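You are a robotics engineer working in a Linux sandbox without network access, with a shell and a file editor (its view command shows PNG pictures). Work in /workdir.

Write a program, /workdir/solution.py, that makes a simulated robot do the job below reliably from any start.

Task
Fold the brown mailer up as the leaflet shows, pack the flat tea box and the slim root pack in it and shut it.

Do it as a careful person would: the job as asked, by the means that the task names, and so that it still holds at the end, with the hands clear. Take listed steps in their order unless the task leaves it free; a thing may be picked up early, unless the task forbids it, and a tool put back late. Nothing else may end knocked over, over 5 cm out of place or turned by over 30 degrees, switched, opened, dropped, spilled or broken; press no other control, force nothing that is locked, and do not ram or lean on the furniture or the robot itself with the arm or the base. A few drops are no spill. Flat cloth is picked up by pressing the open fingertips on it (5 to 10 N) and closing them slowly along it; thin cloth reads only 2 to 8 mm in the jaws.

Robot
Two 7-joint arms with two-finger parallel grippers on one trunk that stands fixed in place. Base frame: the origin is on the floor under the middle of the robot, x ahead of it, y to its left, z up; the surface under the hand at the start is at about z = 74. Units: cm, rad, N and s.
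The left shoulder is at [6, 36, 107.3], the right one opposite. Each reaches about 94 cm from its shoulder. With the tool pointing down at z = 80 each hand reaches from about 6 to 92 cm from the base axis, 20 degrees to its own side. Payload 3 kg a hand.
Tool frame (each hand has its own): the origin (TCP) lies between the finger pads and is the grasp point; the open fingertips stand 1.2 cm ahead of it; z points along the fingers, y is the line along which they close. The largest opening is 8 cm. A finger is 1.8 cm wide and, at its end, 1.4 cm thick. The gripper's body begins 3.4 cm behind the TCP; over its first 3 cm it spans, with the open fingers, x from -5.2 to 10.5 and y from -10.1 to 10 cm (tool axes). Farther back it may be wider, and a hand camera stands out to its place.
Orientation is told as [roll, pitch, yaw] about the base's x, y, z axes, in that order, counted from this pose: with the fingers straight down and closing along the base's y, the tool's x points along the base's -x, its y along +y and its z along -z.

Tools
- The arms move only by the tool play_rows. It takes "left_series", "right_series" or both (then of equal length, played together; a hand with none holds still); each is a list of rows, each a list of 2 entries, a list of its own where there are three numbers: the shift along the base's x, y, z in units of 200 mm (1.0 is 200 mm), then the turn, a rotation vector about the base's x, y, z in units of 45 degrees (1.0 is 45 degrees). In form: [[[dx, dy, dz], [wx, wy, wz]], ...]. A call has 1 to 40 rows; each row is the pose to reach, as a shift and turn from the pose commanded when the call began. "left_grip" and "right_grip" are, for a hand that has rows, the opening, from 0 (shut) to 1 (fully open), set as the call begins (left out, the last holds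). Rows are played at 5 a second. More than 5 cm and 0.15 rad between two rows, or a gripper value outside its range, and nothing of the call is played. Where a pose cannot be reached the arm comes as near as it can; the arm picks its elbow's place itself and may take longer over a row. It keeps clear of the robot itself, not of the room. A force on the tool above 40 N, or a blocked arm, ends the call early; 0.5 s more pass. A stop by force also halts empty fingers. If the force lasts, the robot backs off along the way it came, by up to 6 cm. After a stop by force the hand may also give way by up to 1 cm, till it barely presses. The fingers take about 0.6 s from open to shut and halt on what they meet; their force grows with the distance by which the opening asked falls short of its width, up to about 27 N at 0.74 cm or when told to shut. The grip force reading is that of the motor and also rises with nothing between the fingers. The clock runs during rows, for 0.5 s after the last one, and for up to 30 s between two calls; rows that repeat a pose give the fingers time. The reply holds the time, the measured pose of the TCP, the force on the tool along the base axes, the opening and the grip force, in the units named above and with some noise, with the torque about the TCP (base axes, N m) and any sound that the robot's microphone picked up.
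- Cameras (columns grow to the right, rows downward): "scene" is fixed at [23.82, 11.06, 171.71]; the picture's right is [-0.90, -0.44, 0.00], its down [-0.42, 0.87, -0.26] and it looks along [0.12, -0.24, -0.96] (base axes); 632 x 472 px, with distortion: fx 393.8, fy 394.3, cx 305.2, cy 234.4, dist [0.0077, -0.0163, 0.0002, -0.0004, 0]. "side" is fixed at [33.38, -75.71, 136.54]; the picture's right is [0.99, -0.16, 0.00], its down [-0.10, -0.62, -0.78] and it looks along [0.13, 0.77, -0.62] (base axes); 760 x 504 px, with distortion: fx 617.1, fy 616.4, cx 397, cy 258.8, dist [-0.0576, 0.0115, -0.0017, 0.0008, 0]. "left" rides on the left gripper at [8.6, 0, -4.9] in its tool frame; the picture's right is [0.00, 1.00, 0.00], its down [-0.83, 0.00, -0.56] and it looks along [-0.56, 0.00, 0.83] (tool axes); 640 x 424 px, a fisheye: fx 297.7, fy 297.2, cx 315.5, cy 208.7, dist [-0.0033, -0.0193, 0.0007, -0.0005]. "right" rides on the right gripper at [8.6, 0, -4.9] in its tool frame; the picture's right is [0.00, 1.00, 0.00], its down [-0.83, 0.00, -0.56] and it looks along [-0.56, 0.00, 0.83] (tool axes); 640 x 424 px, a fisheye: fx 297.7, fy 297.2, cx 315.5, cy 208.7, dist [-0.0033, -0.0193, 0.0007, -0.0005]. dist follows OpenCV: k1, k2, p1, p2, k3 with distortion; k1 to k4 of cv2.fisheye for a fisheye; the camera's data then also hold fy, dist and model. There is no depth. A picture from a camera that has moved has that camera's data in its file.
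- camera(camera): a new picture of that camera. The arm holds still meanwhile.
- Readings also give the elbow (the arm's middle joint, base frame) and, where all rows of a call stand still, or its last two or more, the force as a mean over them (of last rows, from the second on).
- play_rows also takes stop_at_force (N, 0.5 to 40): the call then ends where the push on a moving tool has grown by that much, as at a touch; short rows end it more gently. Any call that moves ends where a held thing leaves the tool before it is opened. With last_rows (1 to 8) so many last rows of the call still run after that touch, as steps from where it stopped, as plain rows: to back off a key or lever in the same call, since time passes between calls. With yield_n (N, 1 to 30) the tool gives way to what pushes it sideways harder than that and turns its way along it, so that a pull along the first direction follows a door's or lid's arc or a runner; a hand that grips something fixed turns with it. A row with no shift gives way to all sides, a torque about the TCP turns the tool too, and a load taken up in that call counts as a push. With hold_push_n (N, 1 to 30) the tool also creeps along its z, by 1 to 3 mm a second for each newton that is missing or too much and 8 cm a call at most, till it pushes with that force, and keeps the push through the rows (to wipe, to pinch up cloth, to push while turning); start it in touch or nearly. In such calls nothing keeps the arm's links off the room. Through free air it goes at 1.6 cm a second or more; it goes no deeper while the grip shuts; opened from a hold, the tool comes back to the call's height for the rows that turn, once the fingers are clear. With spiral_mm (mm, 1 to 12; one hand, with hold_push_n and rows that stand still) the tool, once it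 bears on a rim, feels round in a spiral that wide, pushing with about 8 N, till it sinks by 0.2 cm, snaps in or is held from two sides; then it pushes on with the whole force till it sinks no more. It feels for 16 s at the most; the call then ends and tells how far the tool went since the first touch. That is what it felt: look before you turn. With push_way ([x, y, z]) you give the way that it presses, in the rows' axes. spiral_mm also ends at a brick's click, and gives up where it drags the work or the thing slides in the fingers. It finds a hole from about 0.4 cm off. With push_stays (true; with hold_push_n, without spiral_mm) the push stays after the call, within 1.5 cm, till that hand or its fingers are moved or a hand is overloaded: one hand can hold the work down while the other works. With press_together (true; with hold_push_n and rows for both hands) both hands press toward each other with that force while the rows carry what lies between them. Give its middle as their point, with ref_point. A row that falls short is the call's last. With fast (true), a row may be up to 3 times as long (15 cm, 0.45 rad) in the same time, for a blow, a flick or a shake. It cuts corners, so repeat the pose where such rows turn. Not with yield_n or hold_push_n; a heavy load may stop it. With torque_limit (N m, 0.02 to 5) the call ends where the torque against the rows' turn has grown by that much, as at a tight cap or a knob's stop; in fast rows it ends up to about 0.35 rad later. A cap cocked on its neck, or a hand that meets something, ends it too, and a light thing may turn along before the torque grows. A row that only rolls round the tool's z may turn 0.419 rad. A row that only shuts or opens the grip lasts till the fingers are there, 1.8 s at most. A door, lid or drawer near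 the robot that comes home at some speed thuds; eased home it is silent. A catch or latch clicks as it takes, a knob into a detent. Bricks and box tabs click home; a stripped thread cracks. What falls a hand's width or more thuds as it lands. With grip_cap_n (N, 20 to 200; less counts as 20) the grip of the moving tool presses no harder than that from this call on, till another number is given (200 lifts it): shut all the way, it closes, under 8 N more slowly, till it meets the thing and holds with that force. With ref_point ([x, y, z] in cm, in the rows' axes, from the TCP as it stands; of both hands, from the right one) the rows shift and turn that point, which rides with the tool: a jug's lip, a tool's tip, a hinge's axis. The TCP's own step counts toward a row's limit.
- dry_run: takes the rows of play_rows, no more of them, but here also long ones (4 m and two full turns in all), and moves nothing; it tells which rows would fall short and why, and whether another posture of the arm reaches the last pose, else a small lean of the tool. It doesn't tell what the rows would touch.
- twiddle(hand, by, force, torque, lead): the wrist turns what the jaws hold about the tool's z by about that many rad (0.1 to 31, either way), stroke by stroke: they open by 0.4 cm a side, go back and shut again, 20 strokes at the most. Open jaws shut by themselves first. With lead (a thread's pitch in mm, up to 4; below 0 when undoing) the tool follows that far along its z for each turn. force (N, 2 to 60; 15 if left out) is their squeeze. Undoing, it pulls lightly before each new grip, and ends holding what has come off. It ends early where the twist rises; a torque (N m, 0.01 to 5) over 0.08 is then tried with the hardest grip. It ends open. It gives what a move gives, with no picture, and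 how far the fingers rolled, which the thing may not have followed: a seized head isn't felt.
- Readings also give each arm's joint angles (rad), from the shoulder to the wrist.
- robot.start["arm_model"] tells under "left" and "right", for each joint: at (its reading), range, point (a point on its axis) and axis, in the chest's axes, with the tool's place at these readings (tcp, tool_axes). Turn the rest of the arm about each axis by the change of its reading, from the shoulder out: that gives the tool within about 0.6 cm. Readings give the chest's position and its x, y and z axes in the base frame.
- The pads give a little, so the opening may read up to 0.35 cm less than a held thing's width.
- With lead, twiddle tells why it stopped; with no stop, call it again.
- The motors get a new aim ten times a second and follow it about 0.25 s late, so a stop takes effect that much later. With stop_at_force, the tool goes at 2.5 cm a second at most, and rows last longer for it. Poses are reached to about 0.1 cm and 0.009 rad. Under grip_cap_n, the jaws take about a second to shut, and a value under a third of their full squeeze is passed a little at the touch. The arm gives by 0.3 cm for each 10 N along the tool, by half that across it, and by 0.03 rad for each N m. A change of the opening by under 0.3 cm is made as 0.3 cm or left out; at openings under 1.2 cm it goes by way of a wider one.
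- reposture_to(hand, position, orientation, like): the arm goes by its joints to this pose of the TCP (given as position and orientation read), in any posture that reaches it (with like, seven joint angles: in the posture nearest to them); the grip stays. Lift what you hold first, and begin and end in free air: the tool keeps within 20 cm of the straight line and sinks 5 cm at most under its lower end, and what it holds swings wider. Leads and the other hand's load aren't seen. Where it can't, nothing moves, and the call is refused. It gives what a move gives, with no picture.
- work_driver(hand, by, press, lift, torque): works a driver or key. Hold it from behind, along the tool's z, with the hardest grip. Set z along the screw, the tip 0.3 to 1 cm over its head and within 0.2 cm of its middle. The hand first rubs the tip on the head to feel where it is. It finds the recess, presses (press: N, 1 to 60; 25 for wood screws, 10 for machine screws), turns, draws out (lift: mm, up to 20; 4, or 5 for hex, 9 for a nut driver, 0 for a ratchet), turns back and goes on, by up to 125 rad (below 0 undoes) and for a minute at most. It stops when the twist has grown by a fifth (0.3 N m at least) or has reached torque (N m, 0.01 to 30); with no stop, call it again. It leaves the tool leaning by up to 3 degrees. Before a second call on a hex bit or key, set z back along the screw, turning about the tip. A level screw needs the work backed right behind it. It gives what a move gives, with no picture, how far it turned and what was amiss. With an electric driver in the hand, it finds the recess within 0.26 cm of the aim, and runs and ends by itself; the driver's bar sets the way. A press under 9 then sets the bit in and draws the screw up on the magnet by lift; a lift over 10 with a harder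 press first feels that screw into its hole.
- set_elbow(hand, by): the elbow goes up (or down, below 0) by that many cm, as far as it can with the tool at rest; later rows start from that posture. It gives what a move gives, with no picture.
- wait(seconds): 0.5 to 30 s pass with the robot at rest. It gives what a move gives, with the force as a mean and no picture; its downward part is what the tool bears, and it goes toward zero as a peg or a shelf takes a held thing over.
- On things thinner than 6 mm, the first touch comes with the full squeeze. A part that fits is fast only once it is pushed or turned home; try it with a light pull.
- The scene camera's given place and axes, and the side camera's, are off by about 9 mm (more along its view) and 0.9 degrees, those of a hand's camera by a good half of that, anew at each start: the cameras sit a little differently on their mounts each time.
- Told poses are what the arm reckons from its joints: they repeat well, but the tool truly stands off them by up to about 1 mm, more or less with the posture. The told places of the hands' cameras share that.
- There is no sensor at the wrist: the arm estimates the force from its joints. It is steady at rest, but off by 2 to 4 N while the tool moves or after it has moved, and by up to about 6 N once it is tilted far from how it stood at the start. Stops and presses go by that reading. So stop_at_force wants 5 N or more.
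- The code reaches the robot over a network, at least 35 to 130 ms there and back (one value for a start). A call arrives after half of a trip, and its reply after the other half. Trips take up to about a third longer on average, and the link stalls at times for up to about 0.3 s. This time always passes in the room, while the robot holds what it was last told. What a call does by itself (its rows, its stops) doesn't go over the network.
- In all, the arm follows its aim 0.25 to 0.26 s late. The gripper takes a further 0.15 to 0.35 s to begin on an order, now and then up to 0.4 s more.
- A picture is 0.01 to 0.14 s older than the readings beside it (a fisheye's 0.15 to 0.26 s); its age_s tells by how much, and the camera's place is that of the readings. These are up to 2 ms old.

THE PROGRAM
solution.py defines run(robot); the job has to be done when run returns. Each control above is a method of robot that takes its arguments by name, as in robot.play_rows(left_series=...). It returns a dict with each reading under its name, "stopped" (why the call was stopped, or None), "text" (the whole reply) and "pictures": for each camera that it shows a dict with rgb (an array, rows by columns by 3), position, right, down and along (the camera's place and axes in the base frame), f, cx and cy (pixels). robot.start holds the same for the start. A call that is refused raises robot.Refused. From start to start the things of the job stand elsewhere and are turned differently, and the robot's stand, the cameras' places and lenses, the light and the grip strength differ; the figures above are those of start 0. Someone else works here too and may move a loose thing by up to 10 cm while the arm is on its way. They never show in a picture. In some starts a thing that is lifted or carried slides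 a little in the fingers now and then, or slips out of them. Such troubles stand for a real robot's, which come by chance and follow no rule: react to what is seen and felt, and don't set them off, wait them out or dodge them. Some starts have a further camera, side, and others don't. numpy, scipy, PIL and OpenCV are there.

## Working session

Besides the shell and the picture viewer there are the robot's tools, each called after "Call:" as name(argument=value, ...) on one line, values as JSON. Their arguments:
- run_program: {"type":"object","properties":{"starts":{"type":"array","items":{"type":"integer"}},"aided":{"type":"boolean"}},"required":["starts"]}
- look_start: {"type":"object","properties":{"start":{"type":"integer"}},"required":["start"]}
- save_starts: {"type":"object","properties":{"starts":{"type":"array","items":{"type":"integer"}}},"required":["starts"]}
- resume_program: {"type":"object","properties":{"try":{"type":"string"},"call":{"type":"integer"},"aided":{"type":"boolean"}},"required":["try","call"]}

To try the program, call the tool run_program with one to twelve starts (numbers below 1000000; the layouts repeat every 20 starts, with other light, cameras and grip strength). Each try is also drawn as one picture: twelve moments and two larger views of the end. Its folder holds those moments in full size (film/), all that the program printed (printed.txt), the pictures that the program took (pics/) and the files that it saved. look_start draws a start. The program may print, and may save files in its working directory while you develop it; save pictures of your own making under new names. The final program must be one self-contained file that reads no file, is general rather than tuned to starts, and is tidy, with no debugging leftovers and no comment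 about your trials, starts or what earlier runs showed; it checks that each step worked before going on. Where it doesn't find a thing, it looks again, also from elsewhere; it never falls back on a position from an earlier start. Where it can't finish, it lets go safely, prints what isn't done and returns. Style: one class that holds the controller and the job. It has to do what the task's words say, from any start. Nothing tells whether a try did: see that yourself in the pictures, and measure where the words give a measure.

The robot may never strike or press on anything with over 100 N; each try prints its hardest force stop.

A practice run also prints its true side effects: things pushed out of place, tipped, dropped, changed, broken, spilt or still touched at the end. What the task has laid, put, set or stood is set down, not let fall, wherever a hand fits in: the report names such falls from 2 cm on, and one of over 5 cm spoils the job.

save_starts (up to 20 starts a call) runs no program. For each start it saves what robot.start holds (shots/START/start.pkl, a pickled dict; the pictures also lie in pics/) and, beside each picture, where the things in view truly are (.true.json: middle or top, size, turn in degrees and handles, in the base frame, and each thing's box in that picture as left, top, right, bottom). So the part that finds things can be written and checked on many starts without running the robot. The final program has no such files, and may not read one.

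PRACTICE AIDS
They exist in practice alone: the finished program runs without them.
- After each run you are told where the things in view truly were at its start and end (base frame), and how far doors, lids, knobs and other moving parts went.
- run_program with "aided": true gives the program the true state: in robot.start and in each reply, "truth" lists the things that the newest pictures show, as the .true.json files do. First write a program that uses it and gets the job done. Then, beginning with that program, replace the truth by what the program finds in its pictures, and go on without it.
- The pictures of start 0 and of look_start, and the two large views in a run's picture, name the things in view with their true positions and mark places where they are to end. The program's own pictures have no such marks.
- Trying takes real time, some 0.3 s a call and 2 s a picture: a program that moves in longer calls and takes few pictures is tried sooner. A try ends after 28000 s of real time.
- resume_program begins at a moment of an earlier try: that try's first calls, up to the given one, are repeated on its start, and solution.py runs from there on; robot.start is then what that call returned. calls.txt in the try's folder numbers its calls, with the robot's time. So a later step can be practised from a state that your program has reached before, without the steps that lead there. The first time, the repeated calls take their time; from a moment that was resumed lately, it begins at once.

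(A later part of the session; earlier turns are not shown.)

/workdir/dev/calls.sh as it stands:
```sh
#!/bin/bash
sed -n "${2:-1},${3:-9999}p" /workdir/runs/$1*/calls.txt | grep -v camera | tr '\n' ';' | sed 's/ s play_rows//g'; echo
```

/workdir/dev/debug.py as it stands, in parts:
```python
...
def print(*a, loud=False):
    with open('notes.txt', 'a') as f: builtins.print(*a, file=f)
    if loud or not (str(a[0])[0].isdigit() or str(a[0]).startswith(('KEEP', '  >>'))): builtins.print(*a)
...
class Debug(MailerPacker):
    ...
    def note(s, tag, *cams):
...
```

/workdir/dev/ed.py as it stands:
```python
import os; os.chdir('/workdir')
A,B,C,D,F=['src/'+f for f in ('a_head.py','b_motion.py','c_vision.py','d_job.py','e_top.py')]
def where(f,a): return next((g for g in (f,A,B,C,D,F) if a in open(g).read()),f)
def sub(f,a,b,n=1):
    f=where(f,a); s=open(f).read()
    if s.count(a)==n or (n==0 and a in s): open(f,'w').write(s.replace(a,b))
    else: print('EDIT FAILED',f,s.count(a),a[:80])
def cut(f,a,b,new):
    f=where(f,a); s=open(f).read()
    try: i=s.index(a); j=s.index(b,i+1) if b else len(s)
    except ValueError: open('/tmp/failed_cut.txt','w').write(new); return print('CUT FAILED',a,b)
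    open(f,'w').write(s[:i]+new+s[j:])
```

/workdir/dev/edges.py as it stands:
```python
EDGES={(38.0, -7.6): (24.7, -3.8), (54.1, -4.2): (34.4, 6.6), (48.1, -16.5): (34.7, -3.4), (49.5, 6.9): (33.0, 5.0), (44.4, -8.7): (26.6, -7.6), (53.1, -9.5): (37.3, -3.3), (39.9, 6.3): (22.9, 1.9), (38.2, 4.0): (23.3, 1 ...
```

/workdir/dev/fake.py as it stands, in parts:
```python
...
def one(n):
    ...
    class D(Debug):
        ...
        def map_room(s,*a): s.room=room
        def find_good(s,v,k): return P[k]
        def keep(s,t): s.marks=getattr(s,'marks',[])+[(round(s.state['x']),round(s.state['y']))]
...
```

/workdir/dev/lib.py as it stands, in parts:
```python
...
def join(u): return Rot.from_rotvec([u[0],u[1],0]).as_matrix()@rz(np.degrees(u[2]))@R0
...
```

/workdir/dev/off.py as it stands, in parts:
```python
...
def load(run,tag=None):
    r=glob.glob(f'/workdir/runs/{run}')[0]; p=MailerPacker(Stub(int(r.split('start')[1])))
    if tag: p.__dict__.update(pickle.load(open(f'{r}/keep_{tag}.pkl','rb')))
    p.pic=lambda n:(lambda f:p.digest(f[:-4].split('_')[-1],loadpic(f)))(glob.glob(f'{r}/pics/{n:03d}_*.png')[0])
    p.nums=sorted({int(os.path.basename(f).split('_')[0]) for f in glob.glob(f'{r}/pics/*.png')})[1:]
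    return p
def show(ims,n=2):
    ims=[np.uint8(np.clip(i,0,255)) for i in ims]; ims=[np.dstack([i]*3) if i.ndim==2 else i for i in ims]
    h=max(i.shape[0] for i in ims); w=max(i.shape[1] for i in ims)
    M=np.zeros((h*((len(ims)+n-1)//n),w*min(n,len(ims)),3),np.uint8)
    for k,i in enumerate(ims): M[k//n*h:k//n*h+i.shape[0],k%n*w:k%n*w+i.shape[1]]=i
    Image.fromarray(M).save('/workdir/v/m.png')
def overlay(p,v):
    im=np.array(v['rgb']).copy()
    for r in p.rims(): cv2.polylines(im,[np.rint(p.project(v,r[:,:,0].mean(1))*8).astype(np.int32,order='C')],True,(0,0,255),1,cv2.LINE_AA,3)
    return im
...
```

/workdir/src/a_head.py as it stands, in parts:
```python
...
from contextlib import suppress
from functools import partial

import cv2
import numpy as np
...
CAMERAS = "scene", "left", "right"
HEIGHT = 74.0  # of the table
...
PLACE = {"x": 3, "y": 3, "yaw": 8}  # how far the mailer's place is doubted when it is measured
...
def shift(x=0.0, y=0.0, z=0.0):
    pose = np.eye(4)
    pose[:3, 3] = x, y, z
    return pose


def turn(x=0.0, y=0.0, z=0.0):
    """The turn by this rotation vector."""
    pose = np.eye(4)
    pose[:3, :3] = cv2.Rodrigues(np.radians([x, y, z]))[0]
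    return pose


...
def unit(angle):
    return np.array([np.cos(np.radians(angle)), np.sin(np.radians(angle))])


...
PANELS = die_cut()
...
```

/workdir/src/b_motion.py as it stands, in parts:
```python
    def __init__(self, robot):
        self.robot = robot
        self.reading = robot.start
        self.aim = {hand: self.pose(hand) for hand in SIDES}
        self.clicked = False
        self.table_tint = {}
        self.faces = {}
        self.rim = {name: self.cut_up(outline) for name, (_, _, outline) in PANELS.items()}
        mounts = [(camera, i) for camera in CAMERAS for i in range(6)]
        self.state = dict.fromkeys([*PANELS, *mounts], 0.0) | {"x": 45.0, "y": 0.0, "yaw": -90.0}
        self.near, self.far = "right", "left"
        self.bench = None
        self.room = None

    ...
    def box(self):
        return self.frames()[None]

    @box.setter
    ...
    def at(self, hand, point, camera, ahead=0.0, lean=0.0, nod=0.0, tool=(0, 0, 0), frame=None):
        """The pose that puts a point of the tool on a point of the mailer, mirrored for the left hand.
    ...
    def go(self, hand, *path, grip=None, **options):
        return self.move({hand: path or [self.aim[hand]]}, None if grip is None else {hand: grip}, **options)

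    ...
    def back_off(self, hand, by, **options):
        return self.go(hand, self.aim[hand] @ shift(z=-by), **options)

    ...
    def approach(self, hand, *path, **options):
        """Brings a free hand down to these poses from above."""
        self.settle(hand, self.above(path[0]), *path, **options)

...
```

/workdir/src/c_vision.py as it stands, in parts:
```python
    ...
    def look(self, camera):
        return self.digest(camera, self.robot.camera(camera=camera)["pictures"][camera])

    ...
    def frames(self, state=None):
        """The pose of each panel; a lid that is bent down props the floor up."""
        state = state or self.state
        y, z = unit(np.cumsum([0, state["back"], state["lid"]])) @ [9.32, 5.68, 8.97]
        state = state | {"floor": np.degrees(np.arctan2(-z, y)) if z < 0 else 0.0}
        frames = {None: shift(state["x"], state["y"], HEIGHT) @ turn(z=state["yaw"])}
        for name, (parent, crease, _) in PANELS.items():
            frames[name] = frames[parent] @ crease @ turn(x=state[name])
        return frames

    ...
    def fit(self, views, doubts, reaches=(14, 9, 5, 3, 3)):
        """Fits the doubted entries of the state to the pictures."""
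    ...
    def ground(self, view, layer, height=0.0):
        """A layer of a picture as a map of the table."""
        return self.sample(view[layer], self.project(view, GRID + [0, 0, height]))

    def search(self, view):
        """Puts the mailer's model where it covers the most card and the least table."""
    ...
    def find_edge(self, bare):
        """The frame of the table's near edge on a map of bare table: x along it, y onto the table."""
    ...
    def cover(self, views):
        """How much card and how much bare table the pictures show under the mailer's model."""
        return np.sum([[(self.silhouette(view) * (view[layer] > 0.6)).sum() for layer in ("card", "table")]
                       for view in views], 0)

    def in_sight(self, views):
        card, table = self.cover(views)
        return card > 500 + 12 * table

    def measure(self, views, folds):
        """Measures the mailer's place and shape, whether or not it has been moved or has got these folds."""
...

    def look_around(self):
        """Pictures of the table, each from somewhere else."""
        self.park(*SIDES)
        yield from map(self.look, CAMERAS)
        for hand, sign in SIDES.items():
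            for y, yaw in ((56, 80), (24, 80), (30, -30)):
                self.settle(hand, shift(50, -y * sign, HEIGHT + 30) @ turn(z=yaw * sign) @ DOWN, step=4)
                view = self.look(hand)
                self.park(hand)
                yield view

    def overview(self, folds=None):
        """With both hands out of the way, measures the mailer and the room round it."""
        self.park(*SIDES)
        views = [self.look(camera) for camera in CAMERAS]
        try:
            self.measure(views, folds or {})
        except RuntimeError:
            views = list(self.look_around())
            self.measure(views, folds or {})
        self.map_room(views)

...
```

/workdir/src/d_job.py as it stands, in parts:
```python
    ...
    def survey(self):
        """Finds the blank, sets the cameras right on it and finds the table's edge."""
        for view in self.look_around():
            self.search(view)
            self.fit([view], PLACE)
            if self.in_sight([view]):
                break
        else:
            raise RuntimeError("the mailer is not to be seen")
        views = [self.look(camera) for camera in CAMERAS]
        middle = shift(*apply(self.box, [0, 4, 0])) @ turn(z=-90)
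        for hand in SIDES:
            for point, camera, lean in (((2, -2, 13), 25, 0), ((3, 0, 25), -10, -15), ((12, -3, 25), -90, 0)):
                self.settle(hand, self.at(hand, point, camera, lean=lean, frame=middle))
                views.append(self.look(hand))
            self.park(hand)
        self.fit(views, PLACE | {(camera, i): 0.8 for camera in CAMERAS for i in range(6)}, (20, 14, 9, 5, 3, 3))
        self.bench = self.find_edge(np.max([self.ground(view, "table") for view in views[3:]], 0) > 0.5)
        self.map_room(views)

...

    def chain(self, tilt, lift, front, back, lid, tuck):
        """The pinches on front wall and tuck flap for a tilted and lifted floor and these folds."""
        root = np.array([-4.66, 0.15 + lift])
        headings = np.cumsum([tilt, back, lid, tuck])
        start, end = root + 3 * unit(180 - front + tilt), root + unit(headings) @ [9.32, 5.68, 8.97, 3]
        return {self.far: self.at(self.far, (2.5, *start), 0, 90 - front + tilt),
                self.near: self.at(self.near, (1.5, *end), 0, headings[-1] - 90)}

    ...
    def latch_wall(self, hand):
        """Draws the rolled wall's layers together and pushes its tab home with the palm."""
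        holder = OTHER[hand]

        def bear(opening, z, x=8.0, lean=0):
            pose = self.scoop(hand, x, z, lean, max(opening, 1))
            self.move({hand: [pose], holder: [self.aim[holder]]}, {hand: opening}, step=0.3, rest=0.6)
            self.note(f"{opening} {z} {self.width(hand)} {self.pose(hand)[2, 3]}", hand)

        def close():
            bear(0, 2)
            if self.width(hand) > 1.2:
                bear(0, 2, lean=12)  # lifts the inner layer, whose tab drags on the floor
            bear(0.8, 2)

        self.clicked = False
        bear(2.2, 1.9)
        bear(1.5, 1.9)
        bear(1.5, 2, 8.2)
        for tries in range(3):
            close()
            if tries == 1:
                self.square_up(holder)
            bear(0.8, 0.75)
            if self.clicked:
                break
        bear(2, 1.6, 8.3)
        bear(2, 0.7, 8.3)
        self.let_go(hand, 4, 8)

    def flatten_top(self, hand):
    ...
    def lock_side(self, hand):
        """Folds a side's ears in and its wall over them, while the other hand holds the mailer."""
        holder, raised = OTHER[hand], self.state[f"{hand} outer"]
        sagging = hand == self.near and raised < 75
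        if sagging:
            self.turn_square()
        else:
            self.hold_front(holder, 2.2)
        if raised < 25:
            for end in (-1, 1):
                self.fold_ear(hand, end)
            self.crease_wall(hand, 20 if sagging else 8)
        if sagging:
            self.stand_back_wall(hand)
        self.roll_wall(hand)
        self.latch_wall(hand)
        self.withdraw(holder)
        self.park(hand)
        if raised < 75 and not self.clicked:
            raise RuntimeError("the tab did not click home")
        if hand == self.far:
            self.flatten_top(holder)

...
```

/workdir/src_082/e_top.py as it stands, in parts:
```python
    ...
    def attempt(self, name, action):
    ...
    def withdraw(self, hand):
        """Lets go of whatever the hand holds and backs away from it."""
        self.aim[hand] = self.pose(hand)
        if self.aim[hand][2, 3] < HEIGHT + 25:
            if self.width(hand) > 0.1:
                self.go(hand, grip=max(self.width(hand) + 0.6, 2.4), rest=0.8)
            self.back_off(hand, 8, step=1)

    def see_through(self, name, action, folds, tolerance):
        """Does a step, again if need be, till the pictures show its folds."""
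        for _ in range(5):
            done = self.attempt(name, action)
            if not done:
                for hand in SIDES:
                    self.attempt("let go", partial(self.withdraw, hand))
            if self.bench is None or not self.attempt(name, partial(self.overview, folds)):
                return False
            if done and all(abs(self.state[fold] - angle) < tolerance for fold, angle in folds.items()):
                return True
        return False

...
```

View /workdir/runs/083_start24/film.png

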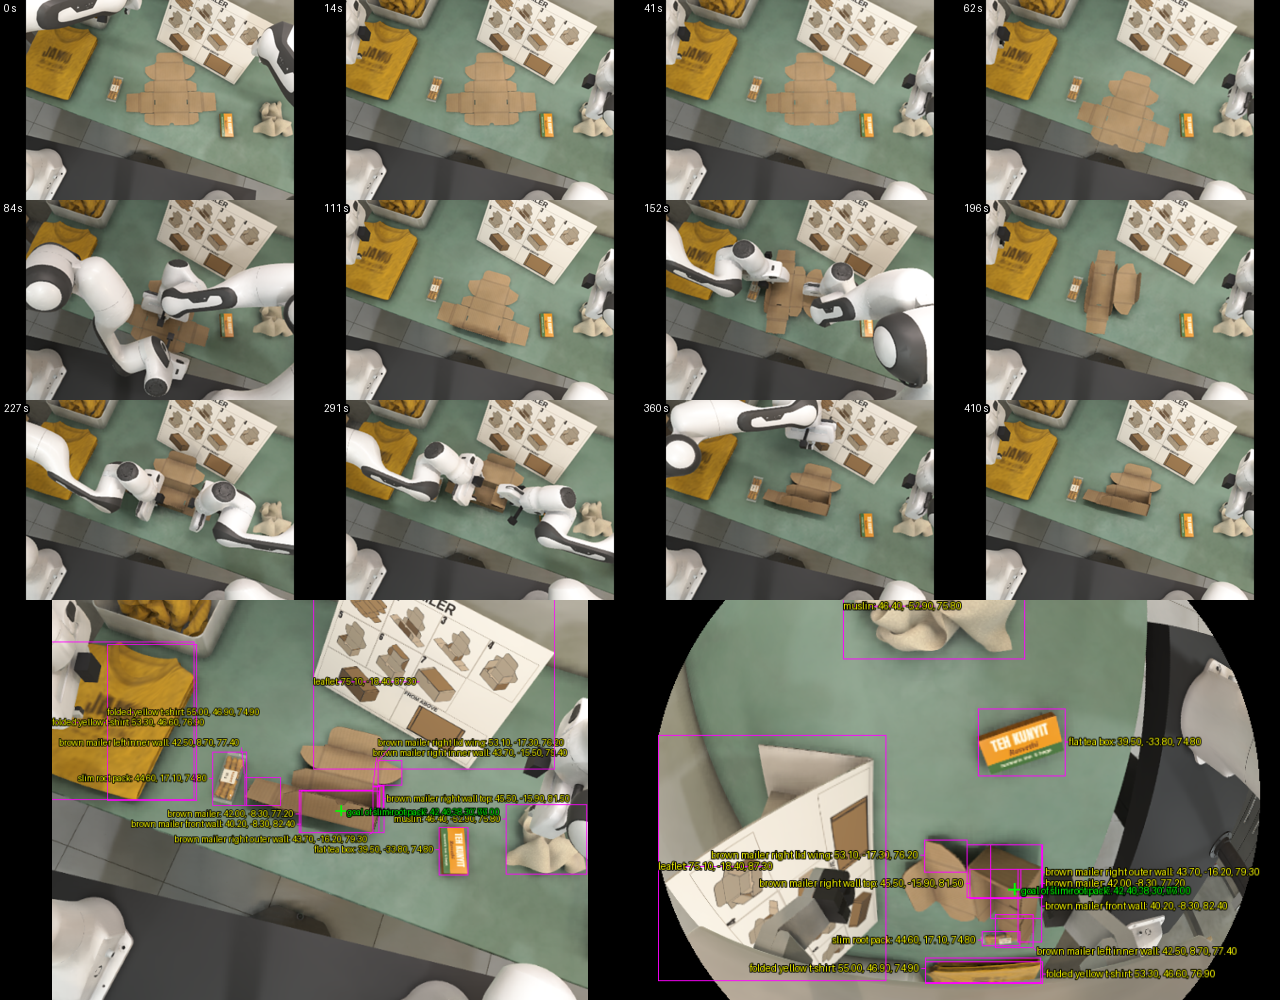

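```bash
cd /workdir && sed -i 's/def find_good(s,v,k)/def find_good(s,v,k,*a)/' dev/fake.py; ls runs/083_start24 runs/083_start24/film; sed -n '100,150p' runs/083_start24/calls.txt | paste -sd' ' | sed 's/ s play_rows//g'; echo;  sed -n '100,135p' runs/083_start21/calls.txt | paste -sd' ' | sed 's/ s play_rows//g'; cat runs/083_start24/printed.txt
```

```text
runs/083_start24:
calls.txt
film
film.png
pics
printed.txt
solution.py

runs/083_start24/film:
00_0s.png
01_14s.png
02_41s.png
03_62s.png
04_84s.png
05_111s.png
06_152s.png
07_196s.png
08_227s.png
09_291s.png
10_360s.png
11_410s.png
100 236.1 101 238.3 102 242.4 103 243.5 104 245.9 105 248.1 106 250.2 107 251.8 108 259.6 109 261.1 110 263.1 111 264.0 112 268.2 113 271.6 114 272.3 115 274.3 116 275.2 117 277.3 118 281.3 119 282.4 120 287.0 121 291.1 122 293.5 123 296.1 124 296.9 125 298.8 126 300.4 127 302.2 128 303.8 129 305.2 130 307.3 131 309.5 132 310.8 133 312.4 134 314.6 135 316.9 136 318.3 137 320.8 138 322.8 139 323.9 140 327.9 141 330.6 142 335.9 143 339.3 144 341.5 145 343.6 146 345.0 147 347.1 148 348.9 149 350.6 150 353.2

100 235.0 101 237.1 102 241.2 103 242.2 104 244.5 105 246.7 106 248.8 107 250.4 108 258.1 109 259.8 110 261.9 111 262.9 112 267.1 113 270.5 114 271.4 115 273.4 116 274.3 117 275.8 118 279.8 119 280.9 120 285.5 121 289.6 122 292.0 123 293.7 124 295.7 125 297.1 126 299.1 127 300.9 128 303.0 129 304.8 130 306.5 131 308.8 132 310.1 133 311.6 134 313.8 135 316.5
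lock the right wall: the mailer is not to be seen
Not done: lock the right wall, lock the left wall, pack the tea box, pack the root pack, fold the left wing, fold the right wing, raise the lid, shut the lid
```

```bash
cd /workdir && sed -n '150,190p' runs/083_start24/calls.txt | paste -sd' ' | sed 's/ s play_rows//g'; ls runs/083_start24/pics | grep png | paste -sd' '; cat > dev/o4.py <<'E'
exec(open('/workdir/dev/off.py').read())
p=load('083_start24'); N=p.nums
v=p.pic(N[0]); p.search(v); p.fit([v],PLACE); print([round(p.state[k],2) for k in PLACE])
views=[p.pic(n) for n in N[1:10]]; s0=dict(p.state)
p.fit(views, PLACE | {(camera, i): 0.8 for camera in CAMERAS for i in range(6)}, (20, 14, 9, 5, 3, 3))
for c in CAMERAS: print(c,np.array([p.state[c,i] for i in range(6)]))
print([round(p.state[k],2) for k in PLACE],[p.cover([v]) for v in views])
show([overlay(p,v)[::2,::2] for v in views],3)
E
python3 dev/o4.py
```

```text
150 353.2 151 354.3 152 356.5 153 359.6 154 360.8 s reposture_to 155 362.1 156 365.7 157 367.1 158 367.1 s camera 159 367.2 s camera 160 367.3 s camera 161 370.3 162 370.4 s camera 163 370.5 s camera 164 370.6 s camera 165 372.7 166 372.8 s camera 167 374.6 168 375.9 169 378.1 170 378.1 s camera 171 379.9 172 381.3 173 385.2 174 385.3 s camera 175 388.9 176 390.3 177 392.4 178 392.5 s camera 179 394.4 180 395.8 181 397.9 182 398.0 s camera 183 399.8 184 401.1 185 405.1 186 405.1 s camera 187 408.7 188 410.1
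000_left.png 000_right.png 000_scene.png 000_side.png 007_scene.png 008_scene.png 009_left.png 010_right.png 012_left.png 015_left.png 017_left.png 022_right.png 025_right.png 027_right.png 032_scene.png 033_left.png 034_right.png 046_scene.png 047_left.png 048_right.png 071_scene.png 072_left.png 073_right.png 111_scene.png 112_left.png 113_right.png 119_scene.png 120_right.png 192_scene.png 193_left.png 194_right.png 196_scene.png 197_left.png 198_right.png 200_left.png 204_left.png 208_left.png 213_right.png 217_right.png 221_right.png
[np.float64(44.69), np.float64(-8.31), np.float64(-75.03)]
scene [-0.   -0.33 -0.11 -0.3   0.21  1.03]
left [ 0.17  0.12  0.64 -0.1   0.17 -0.01]
right [ 0.48  0.22 -0.99 -0.43 -0.3  -0.06]
[np.float64(44.44), np.float64(-8.72), np.float64(-76.14)] [array([22318.,    19.], dtype=float32), array([9629.,   70.], dtype=float32), array([17422.,    31.], dtype=float32), array([118834.,    393.], dtype=float32), array([57438.,    74.], dtype=float32), array([53355.,    42.], dtype=float32), array([105571.,    345.], dtype=float32), array([53692.,    58.], dtype=float32), array([51506.,    42.], dtype=float32)]
```

View /workdir/v/m.png

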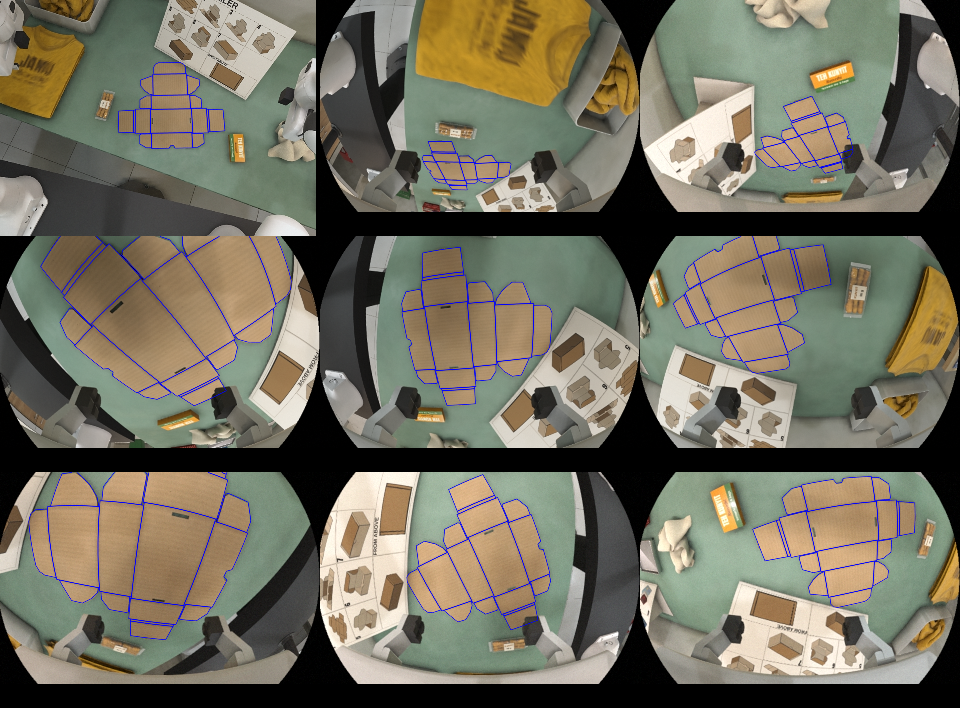

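```bash
cd /workdir && cat >> dev/o4.py <<'E'
print('---')
p.bench=p.find_edge(np.max([p.ground(view, "table") for view in views[3:]], 0) > 0.5); print(p.bench[:2,3],p.bench[0,0])
F=lambda ks=('x','y','yaw','front','back','lid','tuck'):[round(float(p.state[k]),1) for k in ks]
p.measure([p.pic(n) for n in (32,33,34)],{}); print(F())
p.state.update(front=80,back=75,lid=-72,tuck=70)
p.measure([p.pic(n) for n in (111,112,113)],{}); print(F())
p.measure([p.pic(n) for n in (119,120)],{}); print(F())
show([overlay(p,p.pic(n)) for n in (119,192,194,204)],2)
E
python3 dev/o4.py | sed -n '/---/,$p'
```

```text
---
[26.1  0. ] -0.12234953449852408
[44.4, -8.7, -76.1, 0.7, -0.2, 0.5, 0.3]
[47.1, 5.5, -173.7, 79.1, 72.9, -68.3, 72.8]
[46.3, -7.5, -96.9, 87.9, 69.4, -67.9, 70.6]
```

View /workdir/v/m.png

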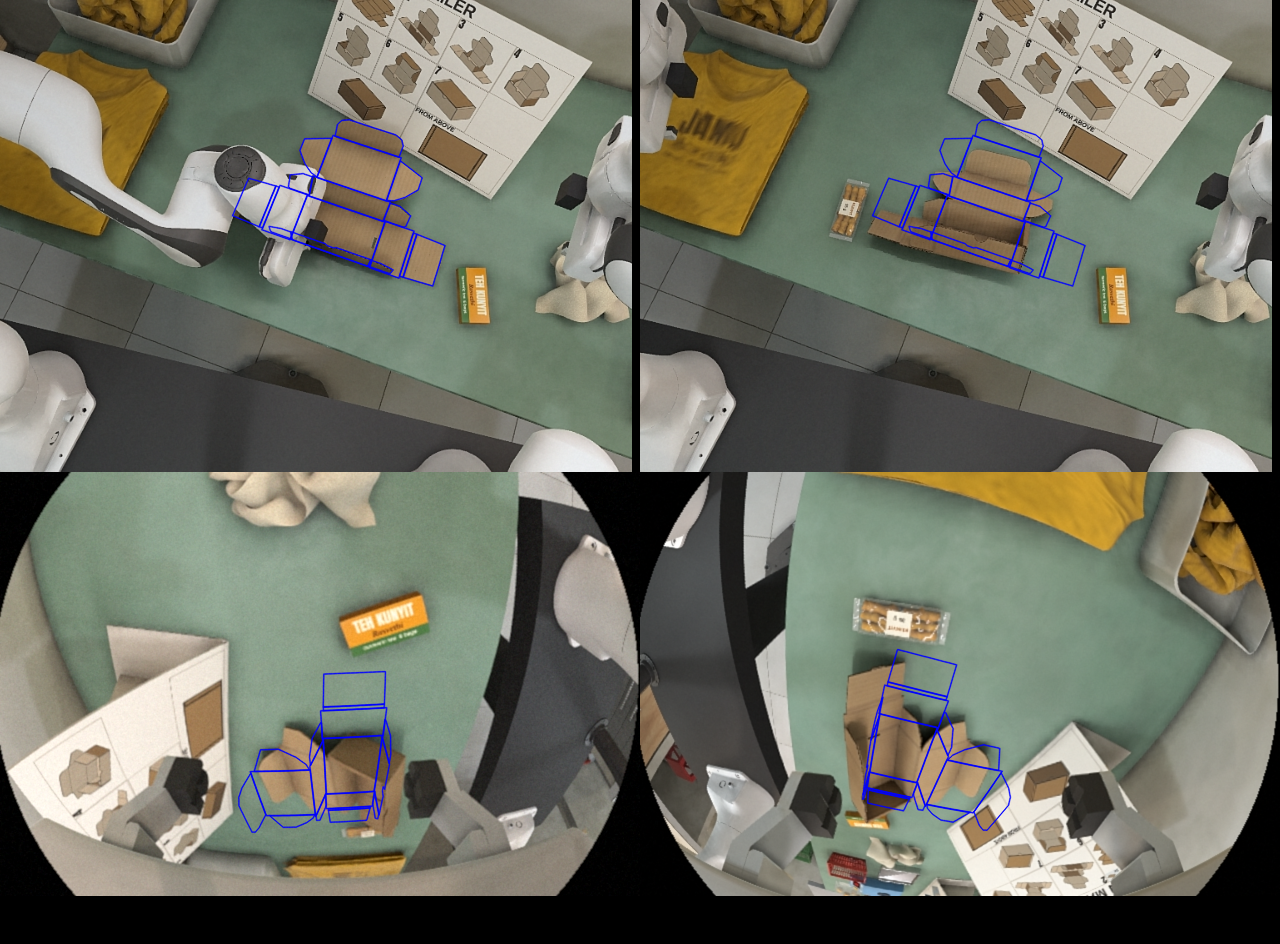

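```bash
cd /workdir && cat > /tmp/e.py <<'E'
exec(open('/workdir/dev/ed.py').read())
sub(A,'dict.fromkeys([*PANELS, *mounts], 0.0)','dict.fromkeys(["tipped", *PANELS, *mounts], 0.0)')
sub(B,'''        return self.frames()[None]
''','''        return shift(self.state["x"], self.state["y"], HEIGHT) @ turn(z=self.state["yaw"])
''')
sub(C,'''        frames = {None: shift(state["x"], state["y"], HEIGHT) @ turn(z=state["yaw"])}
''','''        heel = shift(state["x"], state["y"], HEIGHT) @ turn(z=state["yaw"]) @ shift(y=4.8)
        frames = {None: heel @ turn(x=-state["tipped"]) @ shift(y=-4.8)}
''')
cut(C,'    def in_sight(self, views):','    def look_around(',r'''    def in_sight(self, views, miss=0.08):
        card, table = self.cover(views)
        return table < miss * (card - 500)

    def measure(self, views, folds):
        """Measures the mailer's place and shape, whether or not it has been moved, tipped or given these folds."""
        doubts = PLACE | dict.fromkeys(["front", "back", "lid", "tuck", *folds], 10)
        before, fits = self.state | {"tipped": 0.0}, []
        for lost_in in (None, *views):
            for shape, tipped in product((folds, {}), ({}, {"tipped": 38}) if lost_in else [{}]):
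                self.state = before | shape | tipped
                if lost_in:
                    self.search(lost_in)
                self.fit(views, doubts | dict.fromkeys(tipped, 5))
                fits.append((self.cover(views) @ [1, -1], self.state))
            self.state = max(fits, key=lambda fit: fit[0])[1]
            if self.in_sight(views, 0.025):
                break
        self.note(f"measured {len(fits)} {np.divide(*self.cover(views)[::-1]):.3f} " + " ".join(f"{self.state[fold]:.0f}" for fold in [*doubts, "tipped"][3:]))
        if not self.in_sight(views):
            self.state = before
            raise RuntimeError("the mailer is not to be seen")

''')
sub(A,'from functools import partial\n','from functools import partial\nfrom itertools import product\n')
sub(D,'''        bear(2, 0.7, 8.3)
''','''        bear(2, 0.7, 8.3)
        self.withdraw(holder)
''')
sub(D,'''        self.latch_wall(hand)
        self.withdraw(holder)
''','''        self.latch_wall(hand)
''')
sub(D,'''    def chain(self''','''    def set_level(self):
        """Eases a mailer that has tipped back onto its lid down again, with open fingers astride the front wall."""
        y, z = 5 * unit(180 - self.state["front"])
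        path = [self.at(self.far, (3, y - 4.66, z), 0, 0.4 * angle, frame=self.frames(self.state | {"tipped": angle})[None])
                for angle in np.linspace(self.state["tipped"], 0, 8)]
        self.approach(self.far, path[0] @ shift(z=-5), grip=3.5)
        self.go(self.far, *path, step=0.6, rest=0.4)
        self.back_off(self.far, 6, step=1)

    def chain(self''')
sub(C,'''    def overview(self, folds=None):
        """With both hands out of the way, measures the mailer and the room round it."""
''','''    def overview(self, folds=None):
        """With both hands out of the way, measures the mailer and the room round it."""
''')
sub(F,'''    def see_through(''','''    def review(self, folds):
        """Sees what a step has left, and sets the mailer level if it has tipped."""
        for _ in range(3):
            self.overview(folds)
            if self.state["tipped"] < 15:
                return
            self.set_level()
        raise RuntimeError("the mailer has tipped over")

    def see_through(''')
sub(F,'partial(self.overview, folds)','partial(self.review, folds)')
sub(D,'''        self.fit(views, PLACE | {(camera, i): 0.8 for camera in CAMERAS''','''        card, table = self.cover(views[:1])
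        if self.cover([self.look("scene")])[1] > table + card / 100 + 50:
            raise RuntimeError("it has been moved")
        self.fit(views, PLACE | {(camera, i): 0.8 for camera in CAMERAS''')
sub(F,'''            if self.bench is None or not self.attempt(name, partial(self.review, folds)):
                return False
''','''            if self.bench is not None and not self.attempt(name, partial(self.review, folds)):
                return False
''')
E
python3 /tmp/e.py; cat >> dev/o4.py <<'E'
print('===')
folds={f"right {k}": 90 for k in ("front ear", "back ear", "outer", "top", "inner")}|{"front": 88, "back": 88}
t=time.time(); V=[p.pic(n) for n in (192,193,194)]; p.measure(V,folds); print(F(),F(['tipped',*folds]),p.cover(V),time.time()-t)
show([overlay(p,v) for v in V],3)
E
python3 dev/o4.py | sed -n '/===/,$p'
```

```text
===
[40.9, -8.3, -91.7, 88.9, 85.7, -75.4, 72.1] [38.8, 89.8, 90.0, 88.5, 87.1, 90.5, 88.9, 85.7] [28773.   114.] 1.3485794067382812
```

View /workdir/v/m.png

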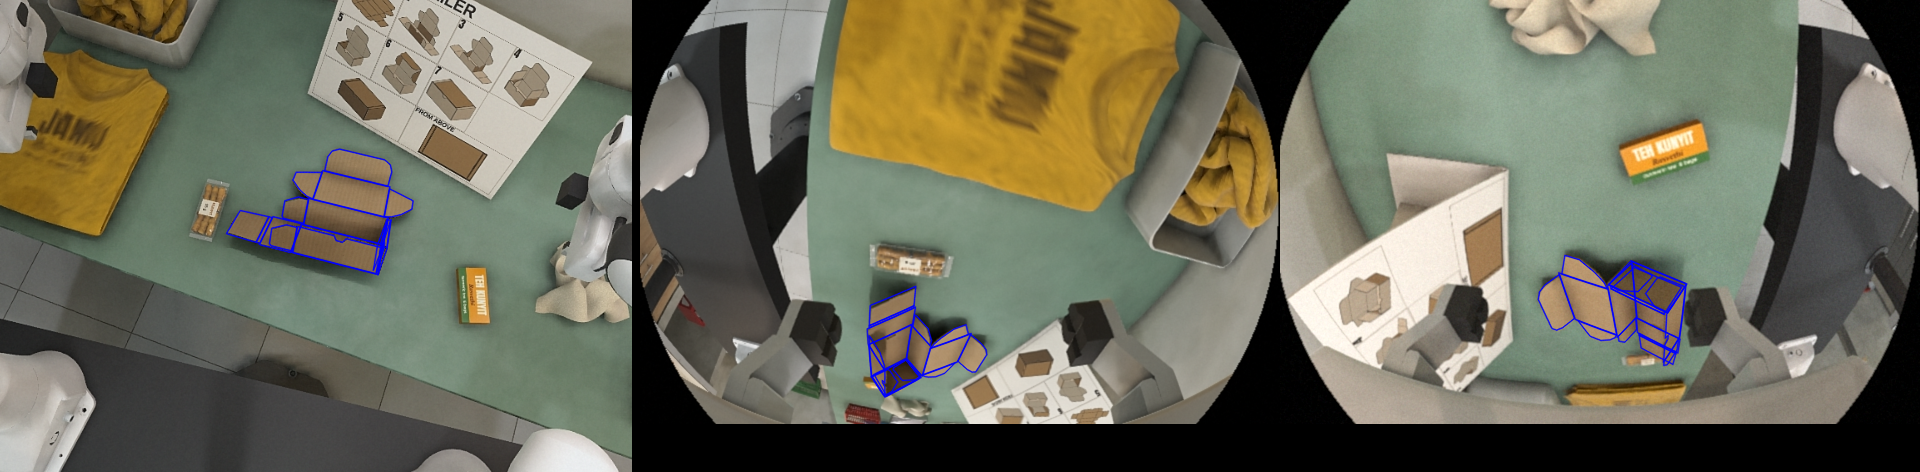

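```bash
cd /workdir && ./mk.py && awk 'length>120 {print FILENAME": "FNR}' solution.py; wc -l src/*.py; cat src/a_head.py src/b_motion.py
```

```text
solution.py: 648
   86 src/a_head.py
  168 src/b_motion.py
  279 src/c_vision.py
  599 src/d_job.py
   68 src/e_top.py
 1200 total
"""Folds a die-cut mailer with two arms, packs two flat things in it and shuts it.

Lengths are in cm and angles in degrees; poses are 4x4 matrices. The mailer's own frame lies on
the table under the middle of its floor: x to the right wall, y to the lid, z up.
"""
import re
from contextlib import suppress
from functools import partial
from itertools import product

import cv2
import numpy as np
from scipy.spatial.transform import Rotation

SIDES = {"left": -1, "right": 1}
OTHER = {"left": "right", "right": "left"}
CAMERAS = "scene", "left", "right"
HEIGHT = 74.0  # of the table
TIP = 1.22  # from the TCP to the fingertips
AJAR = 0.15  # the opening at which the fingers are shut without squeezing
CELL = 0.25
GRID = np.dstack(np.meshgrid(np.arange(10, 90, CELL), np.arange(-60, 60, CELL), HEIGHT))
GOODS = {"tea box": (10.0, 5.0), "root pack": (12.0, 4.6)}
THICK = 1.7  # of either of the goods
PLACE = {"x": 3, "y": 3, "yaw": 8}  # how far the mailer's place is doubted when it is measured
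DOWN = np.diag([-1.0, 1, -1, 1])
ELBOW_OUT = [-1.84, 1.16, 1.92, 2.5, -1.05, 1.44, -0.7]  # the posture that keeps the arms apart
CARD_TINT = np.array([0.35, -0.15], np.float32)  # log(R/G), log(B/G) of the card against the table


def shift(x=0.0, y=0.0, z=0.0):
    pose = np.eye(4)
    pose[:3, 3] = x, y, z
    return pose


def turn(x=0.0, y=0.0, z=0.0):
    """The turn by this rotation vector."""
    pose = np.eye(4)
    pose[:3, :3] = cv2.Rodrigues(np.radians([x, y, z]))[0]
    return pose


def apply(pose, points):
    return np.asarray(points) @ pose[:3, :3].T + pose[:3, 3]


def unit(angle):
    return np.array([np.cos(np.radians(angle)), np.sin(np.radians(angle))])


def wrap(angle, period=360):
    return (angle + period / 2) % period - period / 2


def mirrored(*half):
    return list(half) + [(-x, y) for x, y in half[::-1]]


def die_cut():
    """Each panel's parent, its crease on the parent and its outline (along, away from the crease)."""
    ear = [(-0.3, 0), (-0.3, 4.0), (-0.7, 4.3), (-4.0, 4.3), (-5.45, 1.9), (-5.45, 0)]
    wing = [(-0.1, 0), (-0.5, 1.3), (-1.8, 3.0), (-4.0, 4.8), (-6.5, 4.8), (-8.35, 0)]
    panels = {
        "floor": (None, shift(0, -4.66, 0.15), mirrored((7.84, 0), (7.84, 9.32))),
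        "front": ("floor", np.diag([1.0, -1, 1, 1]), mirrored((7.48, 0), (7.48, 5.68), (1.05, 5.68), (0.55, 4.8))),
        "back": ("floor", shift(y=9.32), mirrored((7.48, 0), (7.48, 5.68))),
        "lid": ("back", shift(y=5.68), mirrored((6.7, 0), (6.7, 8.97))),
        "tuck": ("lid", shift(y=8.97), mirrored((6.3, 0), (6.3, 3.0), (5.7, 4.3), (4.4, 5.0))),
    }
    for side, sign in SIDES.items():
        for name, parent, root, outline in (
                ("front ear", "front", shift(7.48), ear),
                ("back ear", "back", shift(7.48), ear),
                ("wing", "lid", shift(6.7), wing),
                ("outer", "floor", shift(7.84, 4.66), mirrored((4.8, 0), (4.8, 5.69)))):
            panels[f"{side} {name}"] = parent, np.diag([sign, 1.0, 1, 1]) @ root @ turn(z=-90), outline
        panels[f"{side} top"] = f"{side} outer", shift(y=5.69), mirrored((4.4, 0), (4.4, 0.69))
        panels[f"{side} inner"] = f"{side} top", shift(y=0.69), mirrored((4.4, 0), (4.1, 5.58))
    return panels


PANELS = die_cut()


class MailerPacker:
    def __init__(self, robot):
        self.robot = robot
        self.reading = robot.start
        self.aim = {hand: self.pose(hand) for hand in SIDES}
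        self.clicked = False
        self.table_tint = {}
        self.faces = {}
        self.rim = {name: self.cut_up(outline) for name, (_, _, outline) in PANELS.items()}
        mounts = [(camera, i) for camera in CAMERAS for i in range(6)]
        self.state = dict.fromkeys(["tipped", *PANELS, *mounts], 0.0) | {"x": 45.0, "y": 0.0, "yaw": -90.0}
        self.near, self.far = "right", "left"
        self.bench = None
        self.room = None

    # ---------------------------------------------------------------- moving

    def pose(self, hand):
        vector = Rotation.from_euler("xyz", self.reading[f"{hand}_orientation"]).as_rotvec(degrees=True)
        return shift(*self.reading[f"{hand}_position"]) @ turn(*vector) @ DOWN

    def width(self, hand):
        return self.reading[f"{hand}_width"]

    def force(self, hand):
        return np.linalg.norm(self.reading[f"{hand}_contact_force"])

    @property
    def box(self):
        return shift(self.state["x"], self.state["y"], HEIGHT) @ turn(z=self.state["yaw"])

    @box.setter
    def box(self, pose):
        self.state.update(x=pose[0, 3], y=pose[1, 3], yaw=np.degrees(np.arctan2(pose[1, 0], pose[0, 0])))

    def at(self, hand, point, camera, ahead=0.0, lean=0.0, nod=0.0, tool=(0, 0, 0), frame=None):
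        """The pose that puts a point of the tool on a point of the mailer, mirrored for the left hand.

        The hand's camera stands out toward the bearing `camera` (0 is outward, 90 toward the lid);
        the hand then leans toward its camera by `nod`, outward by `lean` and to the front by `ahead`.
        """
        sign = SIDES[hand]
        local = shift(*point) @ turn(x=ahead) @ turn(y=lean) @ turn(z=camera + 180) @ DOWN
        local = local @ turn(y=-nod) @ shift(*-np.array(tool))
        return (self.box if frame is None else frame) @ np.diag([sign, 1, 1, 1]) @ local @ np.diag([1, sign, 1, 1])

    @staticmethod
    def split(hand, pose):
        """A pose as place, lean and yaw, the yaw within the one turn that the wrist has."""
        axis = np.cross([0, 0, -1], pose[:3, 2])
        size = np.linalg.norm(axis)
        lean = axis / max(size, 1e-9) * np.degrees(np.arctan2(size, -pose[2, 2]))
        upright = turn(*-lean) @ pose @ DOWN
        middle = np.degrees(np.arctan2(pose[1, 3] + 36 * SIDES[hand], pose[0, 3] - 6)) + 45 * SIDES[hand]
        yaw = middle + wrap(np.degrees(np.arctan2(upright[1, 0], upright[0, 0])) - middle)
        return np.array([*pose[:3, 3], *lean[:2], yaw])

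    def rows(self, paths, step):
        """Cuts the hands' paths into rows of equal count, none longer than a step."""
        rows = {hand: [self.aim[hand]] for hand in paths}
        for index in range(max(map(len, paths.values()))):
            legs, count = {}, 1
            for hand, path in paths.items():
                start = self.split(hand, rows[hand][-1])
                change = self.split(hand, path[min(index, len(path) - 1)]) - start
                legs[hand] = start, change
                count = max(count, np.linalg.norm(change[:3]) / step, (np.hypot(*change[3:5]) + abs(change[5])) / 8.3)
            for hand, (start, change) in legs.items():
                for row in np.linspace(start, start + change, int(np.ceil(count - 1e-6)) + 1)[1:]:
                    rows[hand].append(shift(*row[:3]) @ turn(*row[3:5]) @ turn(z=row[5]) @ DOWN)
        return {hand: path[1:] for hand, path in rows.items()}

    def series(self, hand, rows):
        start = self.aim[hand]
        return [[((row[:3, 3] - start[:3, 3]) / 20).tolist(),
                 (Rotation.from_matrix(row[:3, :3] @ start[:3, :3].T).as_rotvec(degrees=True) / 45).tolist()]
                for row in rows]

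    def move(self, paths, grips=None, step=3.0, rest=0.0, laden=False, **options):
        """Moves the hands through their poses and rests there; False if a touch that was asked for ended it.

        A slow move goes on after a jolt that has passed, and so does any move that fell a little short.
        """
        paths = {hand: path + path[-1:] * round(5 * rest) for hand, path in self.rows(paths, step).items()}
        options.update({f"{hand}_grip": min(opening, 8) / 8 for hand, opening in (grips or {}).items()})
        upsets = 0
        while any(paths.values()):
            rows = self.rows(paths, max(step, 1))
            self.reading = self.robot.play_rows(
                **{f"{hand}_series": self.series(hand, path[:40]) for hand, path in rows.items()}, **options)
            text, stopped = self.reading["text"], self.reading["stopped"]
            self.clicked |= "click" in text
            upset = bool(stopped) or "out of reach" in text
            played = max(int(last[1]), 1) if upset and (last := re.search(r"row (\d+)", text)) else 40
            self.aim.update({hand: path[:played][-1] for hand, path in rows.items()})
            short = any(np.abs(self.pose(hand) - self.aim[hand]).max() > 1.5 for hand in rows)
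            if upset or short:
                self.aim.update({hand: self.pose(hand) for hand in rows})
                upsets += 1
            if stopped and "stop_at_force" in options:
                return False
            slipped = "left the tool" in text
            if slipped and laden:
                raise RuntimeError("it has slipped out of the fingers")
            if upsets > 2 or not slipped and (short or stopped and (step > 0.3 or laden)):
                raise RuntimeError("an arm was held up")
            paths = {hand: path[played:] or path[-1:] * bool(stopped) for hand, path in rows.items()}
        return True

    def go(self, hand, *path, grip=None, **options):
        return self.move({hand: path or [self.aim[hand]]}, None if grip is None else {hand: grip}, **options)

    def rise(self, hand, by, **options):
        return self.go(hand, shift(z=by) @ self.aim[hand], **options)

    def back_off(self, hand, by, **options):
        return self.go(hand, self.aim[hand] @ shift(z=-by), **options)

    def settle(self, hand, *path, **options):
        """Moves a free hand and takes its aim anew from where it comes to rest."""
        self.go(hand, *path, rest=0.6, **options)
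        self.aim[hand] = self.pose(hand)

    @staticmethod
    def above(pose):
        return shift(z=max(2, HEIGHT + 17 - pose[2, 3])) @ pose

    def approach(self, hand, *path, **options):
        """Brings a free hand down to these poses from above."""
        self.settle(hand, self.above(path[0]), *path, **options)

    def park(self, *hands):
        """Takes free hands to their own sides, open, the cameras looking in."""
        homes = {hand: shift(47, -40 * SIDES[hand], HEIGHT + 27) @ turn(z=80 * SIDES[hand]) @ DOWN for hand in hands}
        away = [hand for hand in hands if np.abs(self.aim[hand] - homes[hand]).max() > 0.5]
        if away:
            with suppress(RuntimeError):
                self.move({hand: [self.above(self.aim[hand]), homes[hand]] for hand in away}, step=4)
        for hand in hands:
            if np.abs(np.subtract(self.reading[f"{hand}_joint angles"], ELBOW_OUT)).max() <= 0.15:
                continue
            with suppress(self.robot.Refused):
                self.reading = self.robot.reposture_to(hand=hand, position=homes[hand][:3, 3].tolist(),
                                                       orientation=[0, 0, 1.4 * SIDES[hand]], like=ELBOW_OUT)
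                self.aim[hand] = self.pose(hand)
        self.move({hand: [homes[hand]] for hand in hands}, dict.fromkeys(hands, 8), rest=0.6)
        self.aim.update({hand: self.pose(hand) for hand in hands})

    def pinch(self, hand):
        """Shuts the fingers and checks that they hold one layer of card."""
        self.go(hand, grip=0, rest=1.0, grip_cap_n=200)
        self.check_pinch(hand)

    def check_pinch(self, *hands):
        if not all(0.12 < self.width(hand) < 0.75 for hand in hands):
            raise RuntimeError("the card is not between the fingers")

    def let_go(self, hand, opening=2.4, by=7):
        self.go(hand, grip=opening, rest=0.8)
        self.back_off(hand, by)

    def press_down(self, hand, pose):
        """Sets the shut fingers on the card from just above and leaves them pressing on it."""
        self.settle(hand, shift(z=11) @ pose, shift(z=3) @ pose, grip=AJAR)
        self.go(hand, shift(z=0.6) @ pose)
        if self.rise(hand, -2.4, step=0.2, stop_at_force=10):
            raise RuntimeError("there is nothing to hold down")
        self.rise(hand, -0.65, step=0.15)
        self.note(f"press {self.aim[hand][2, 3] - pose[2, 3]:.2f}")
```

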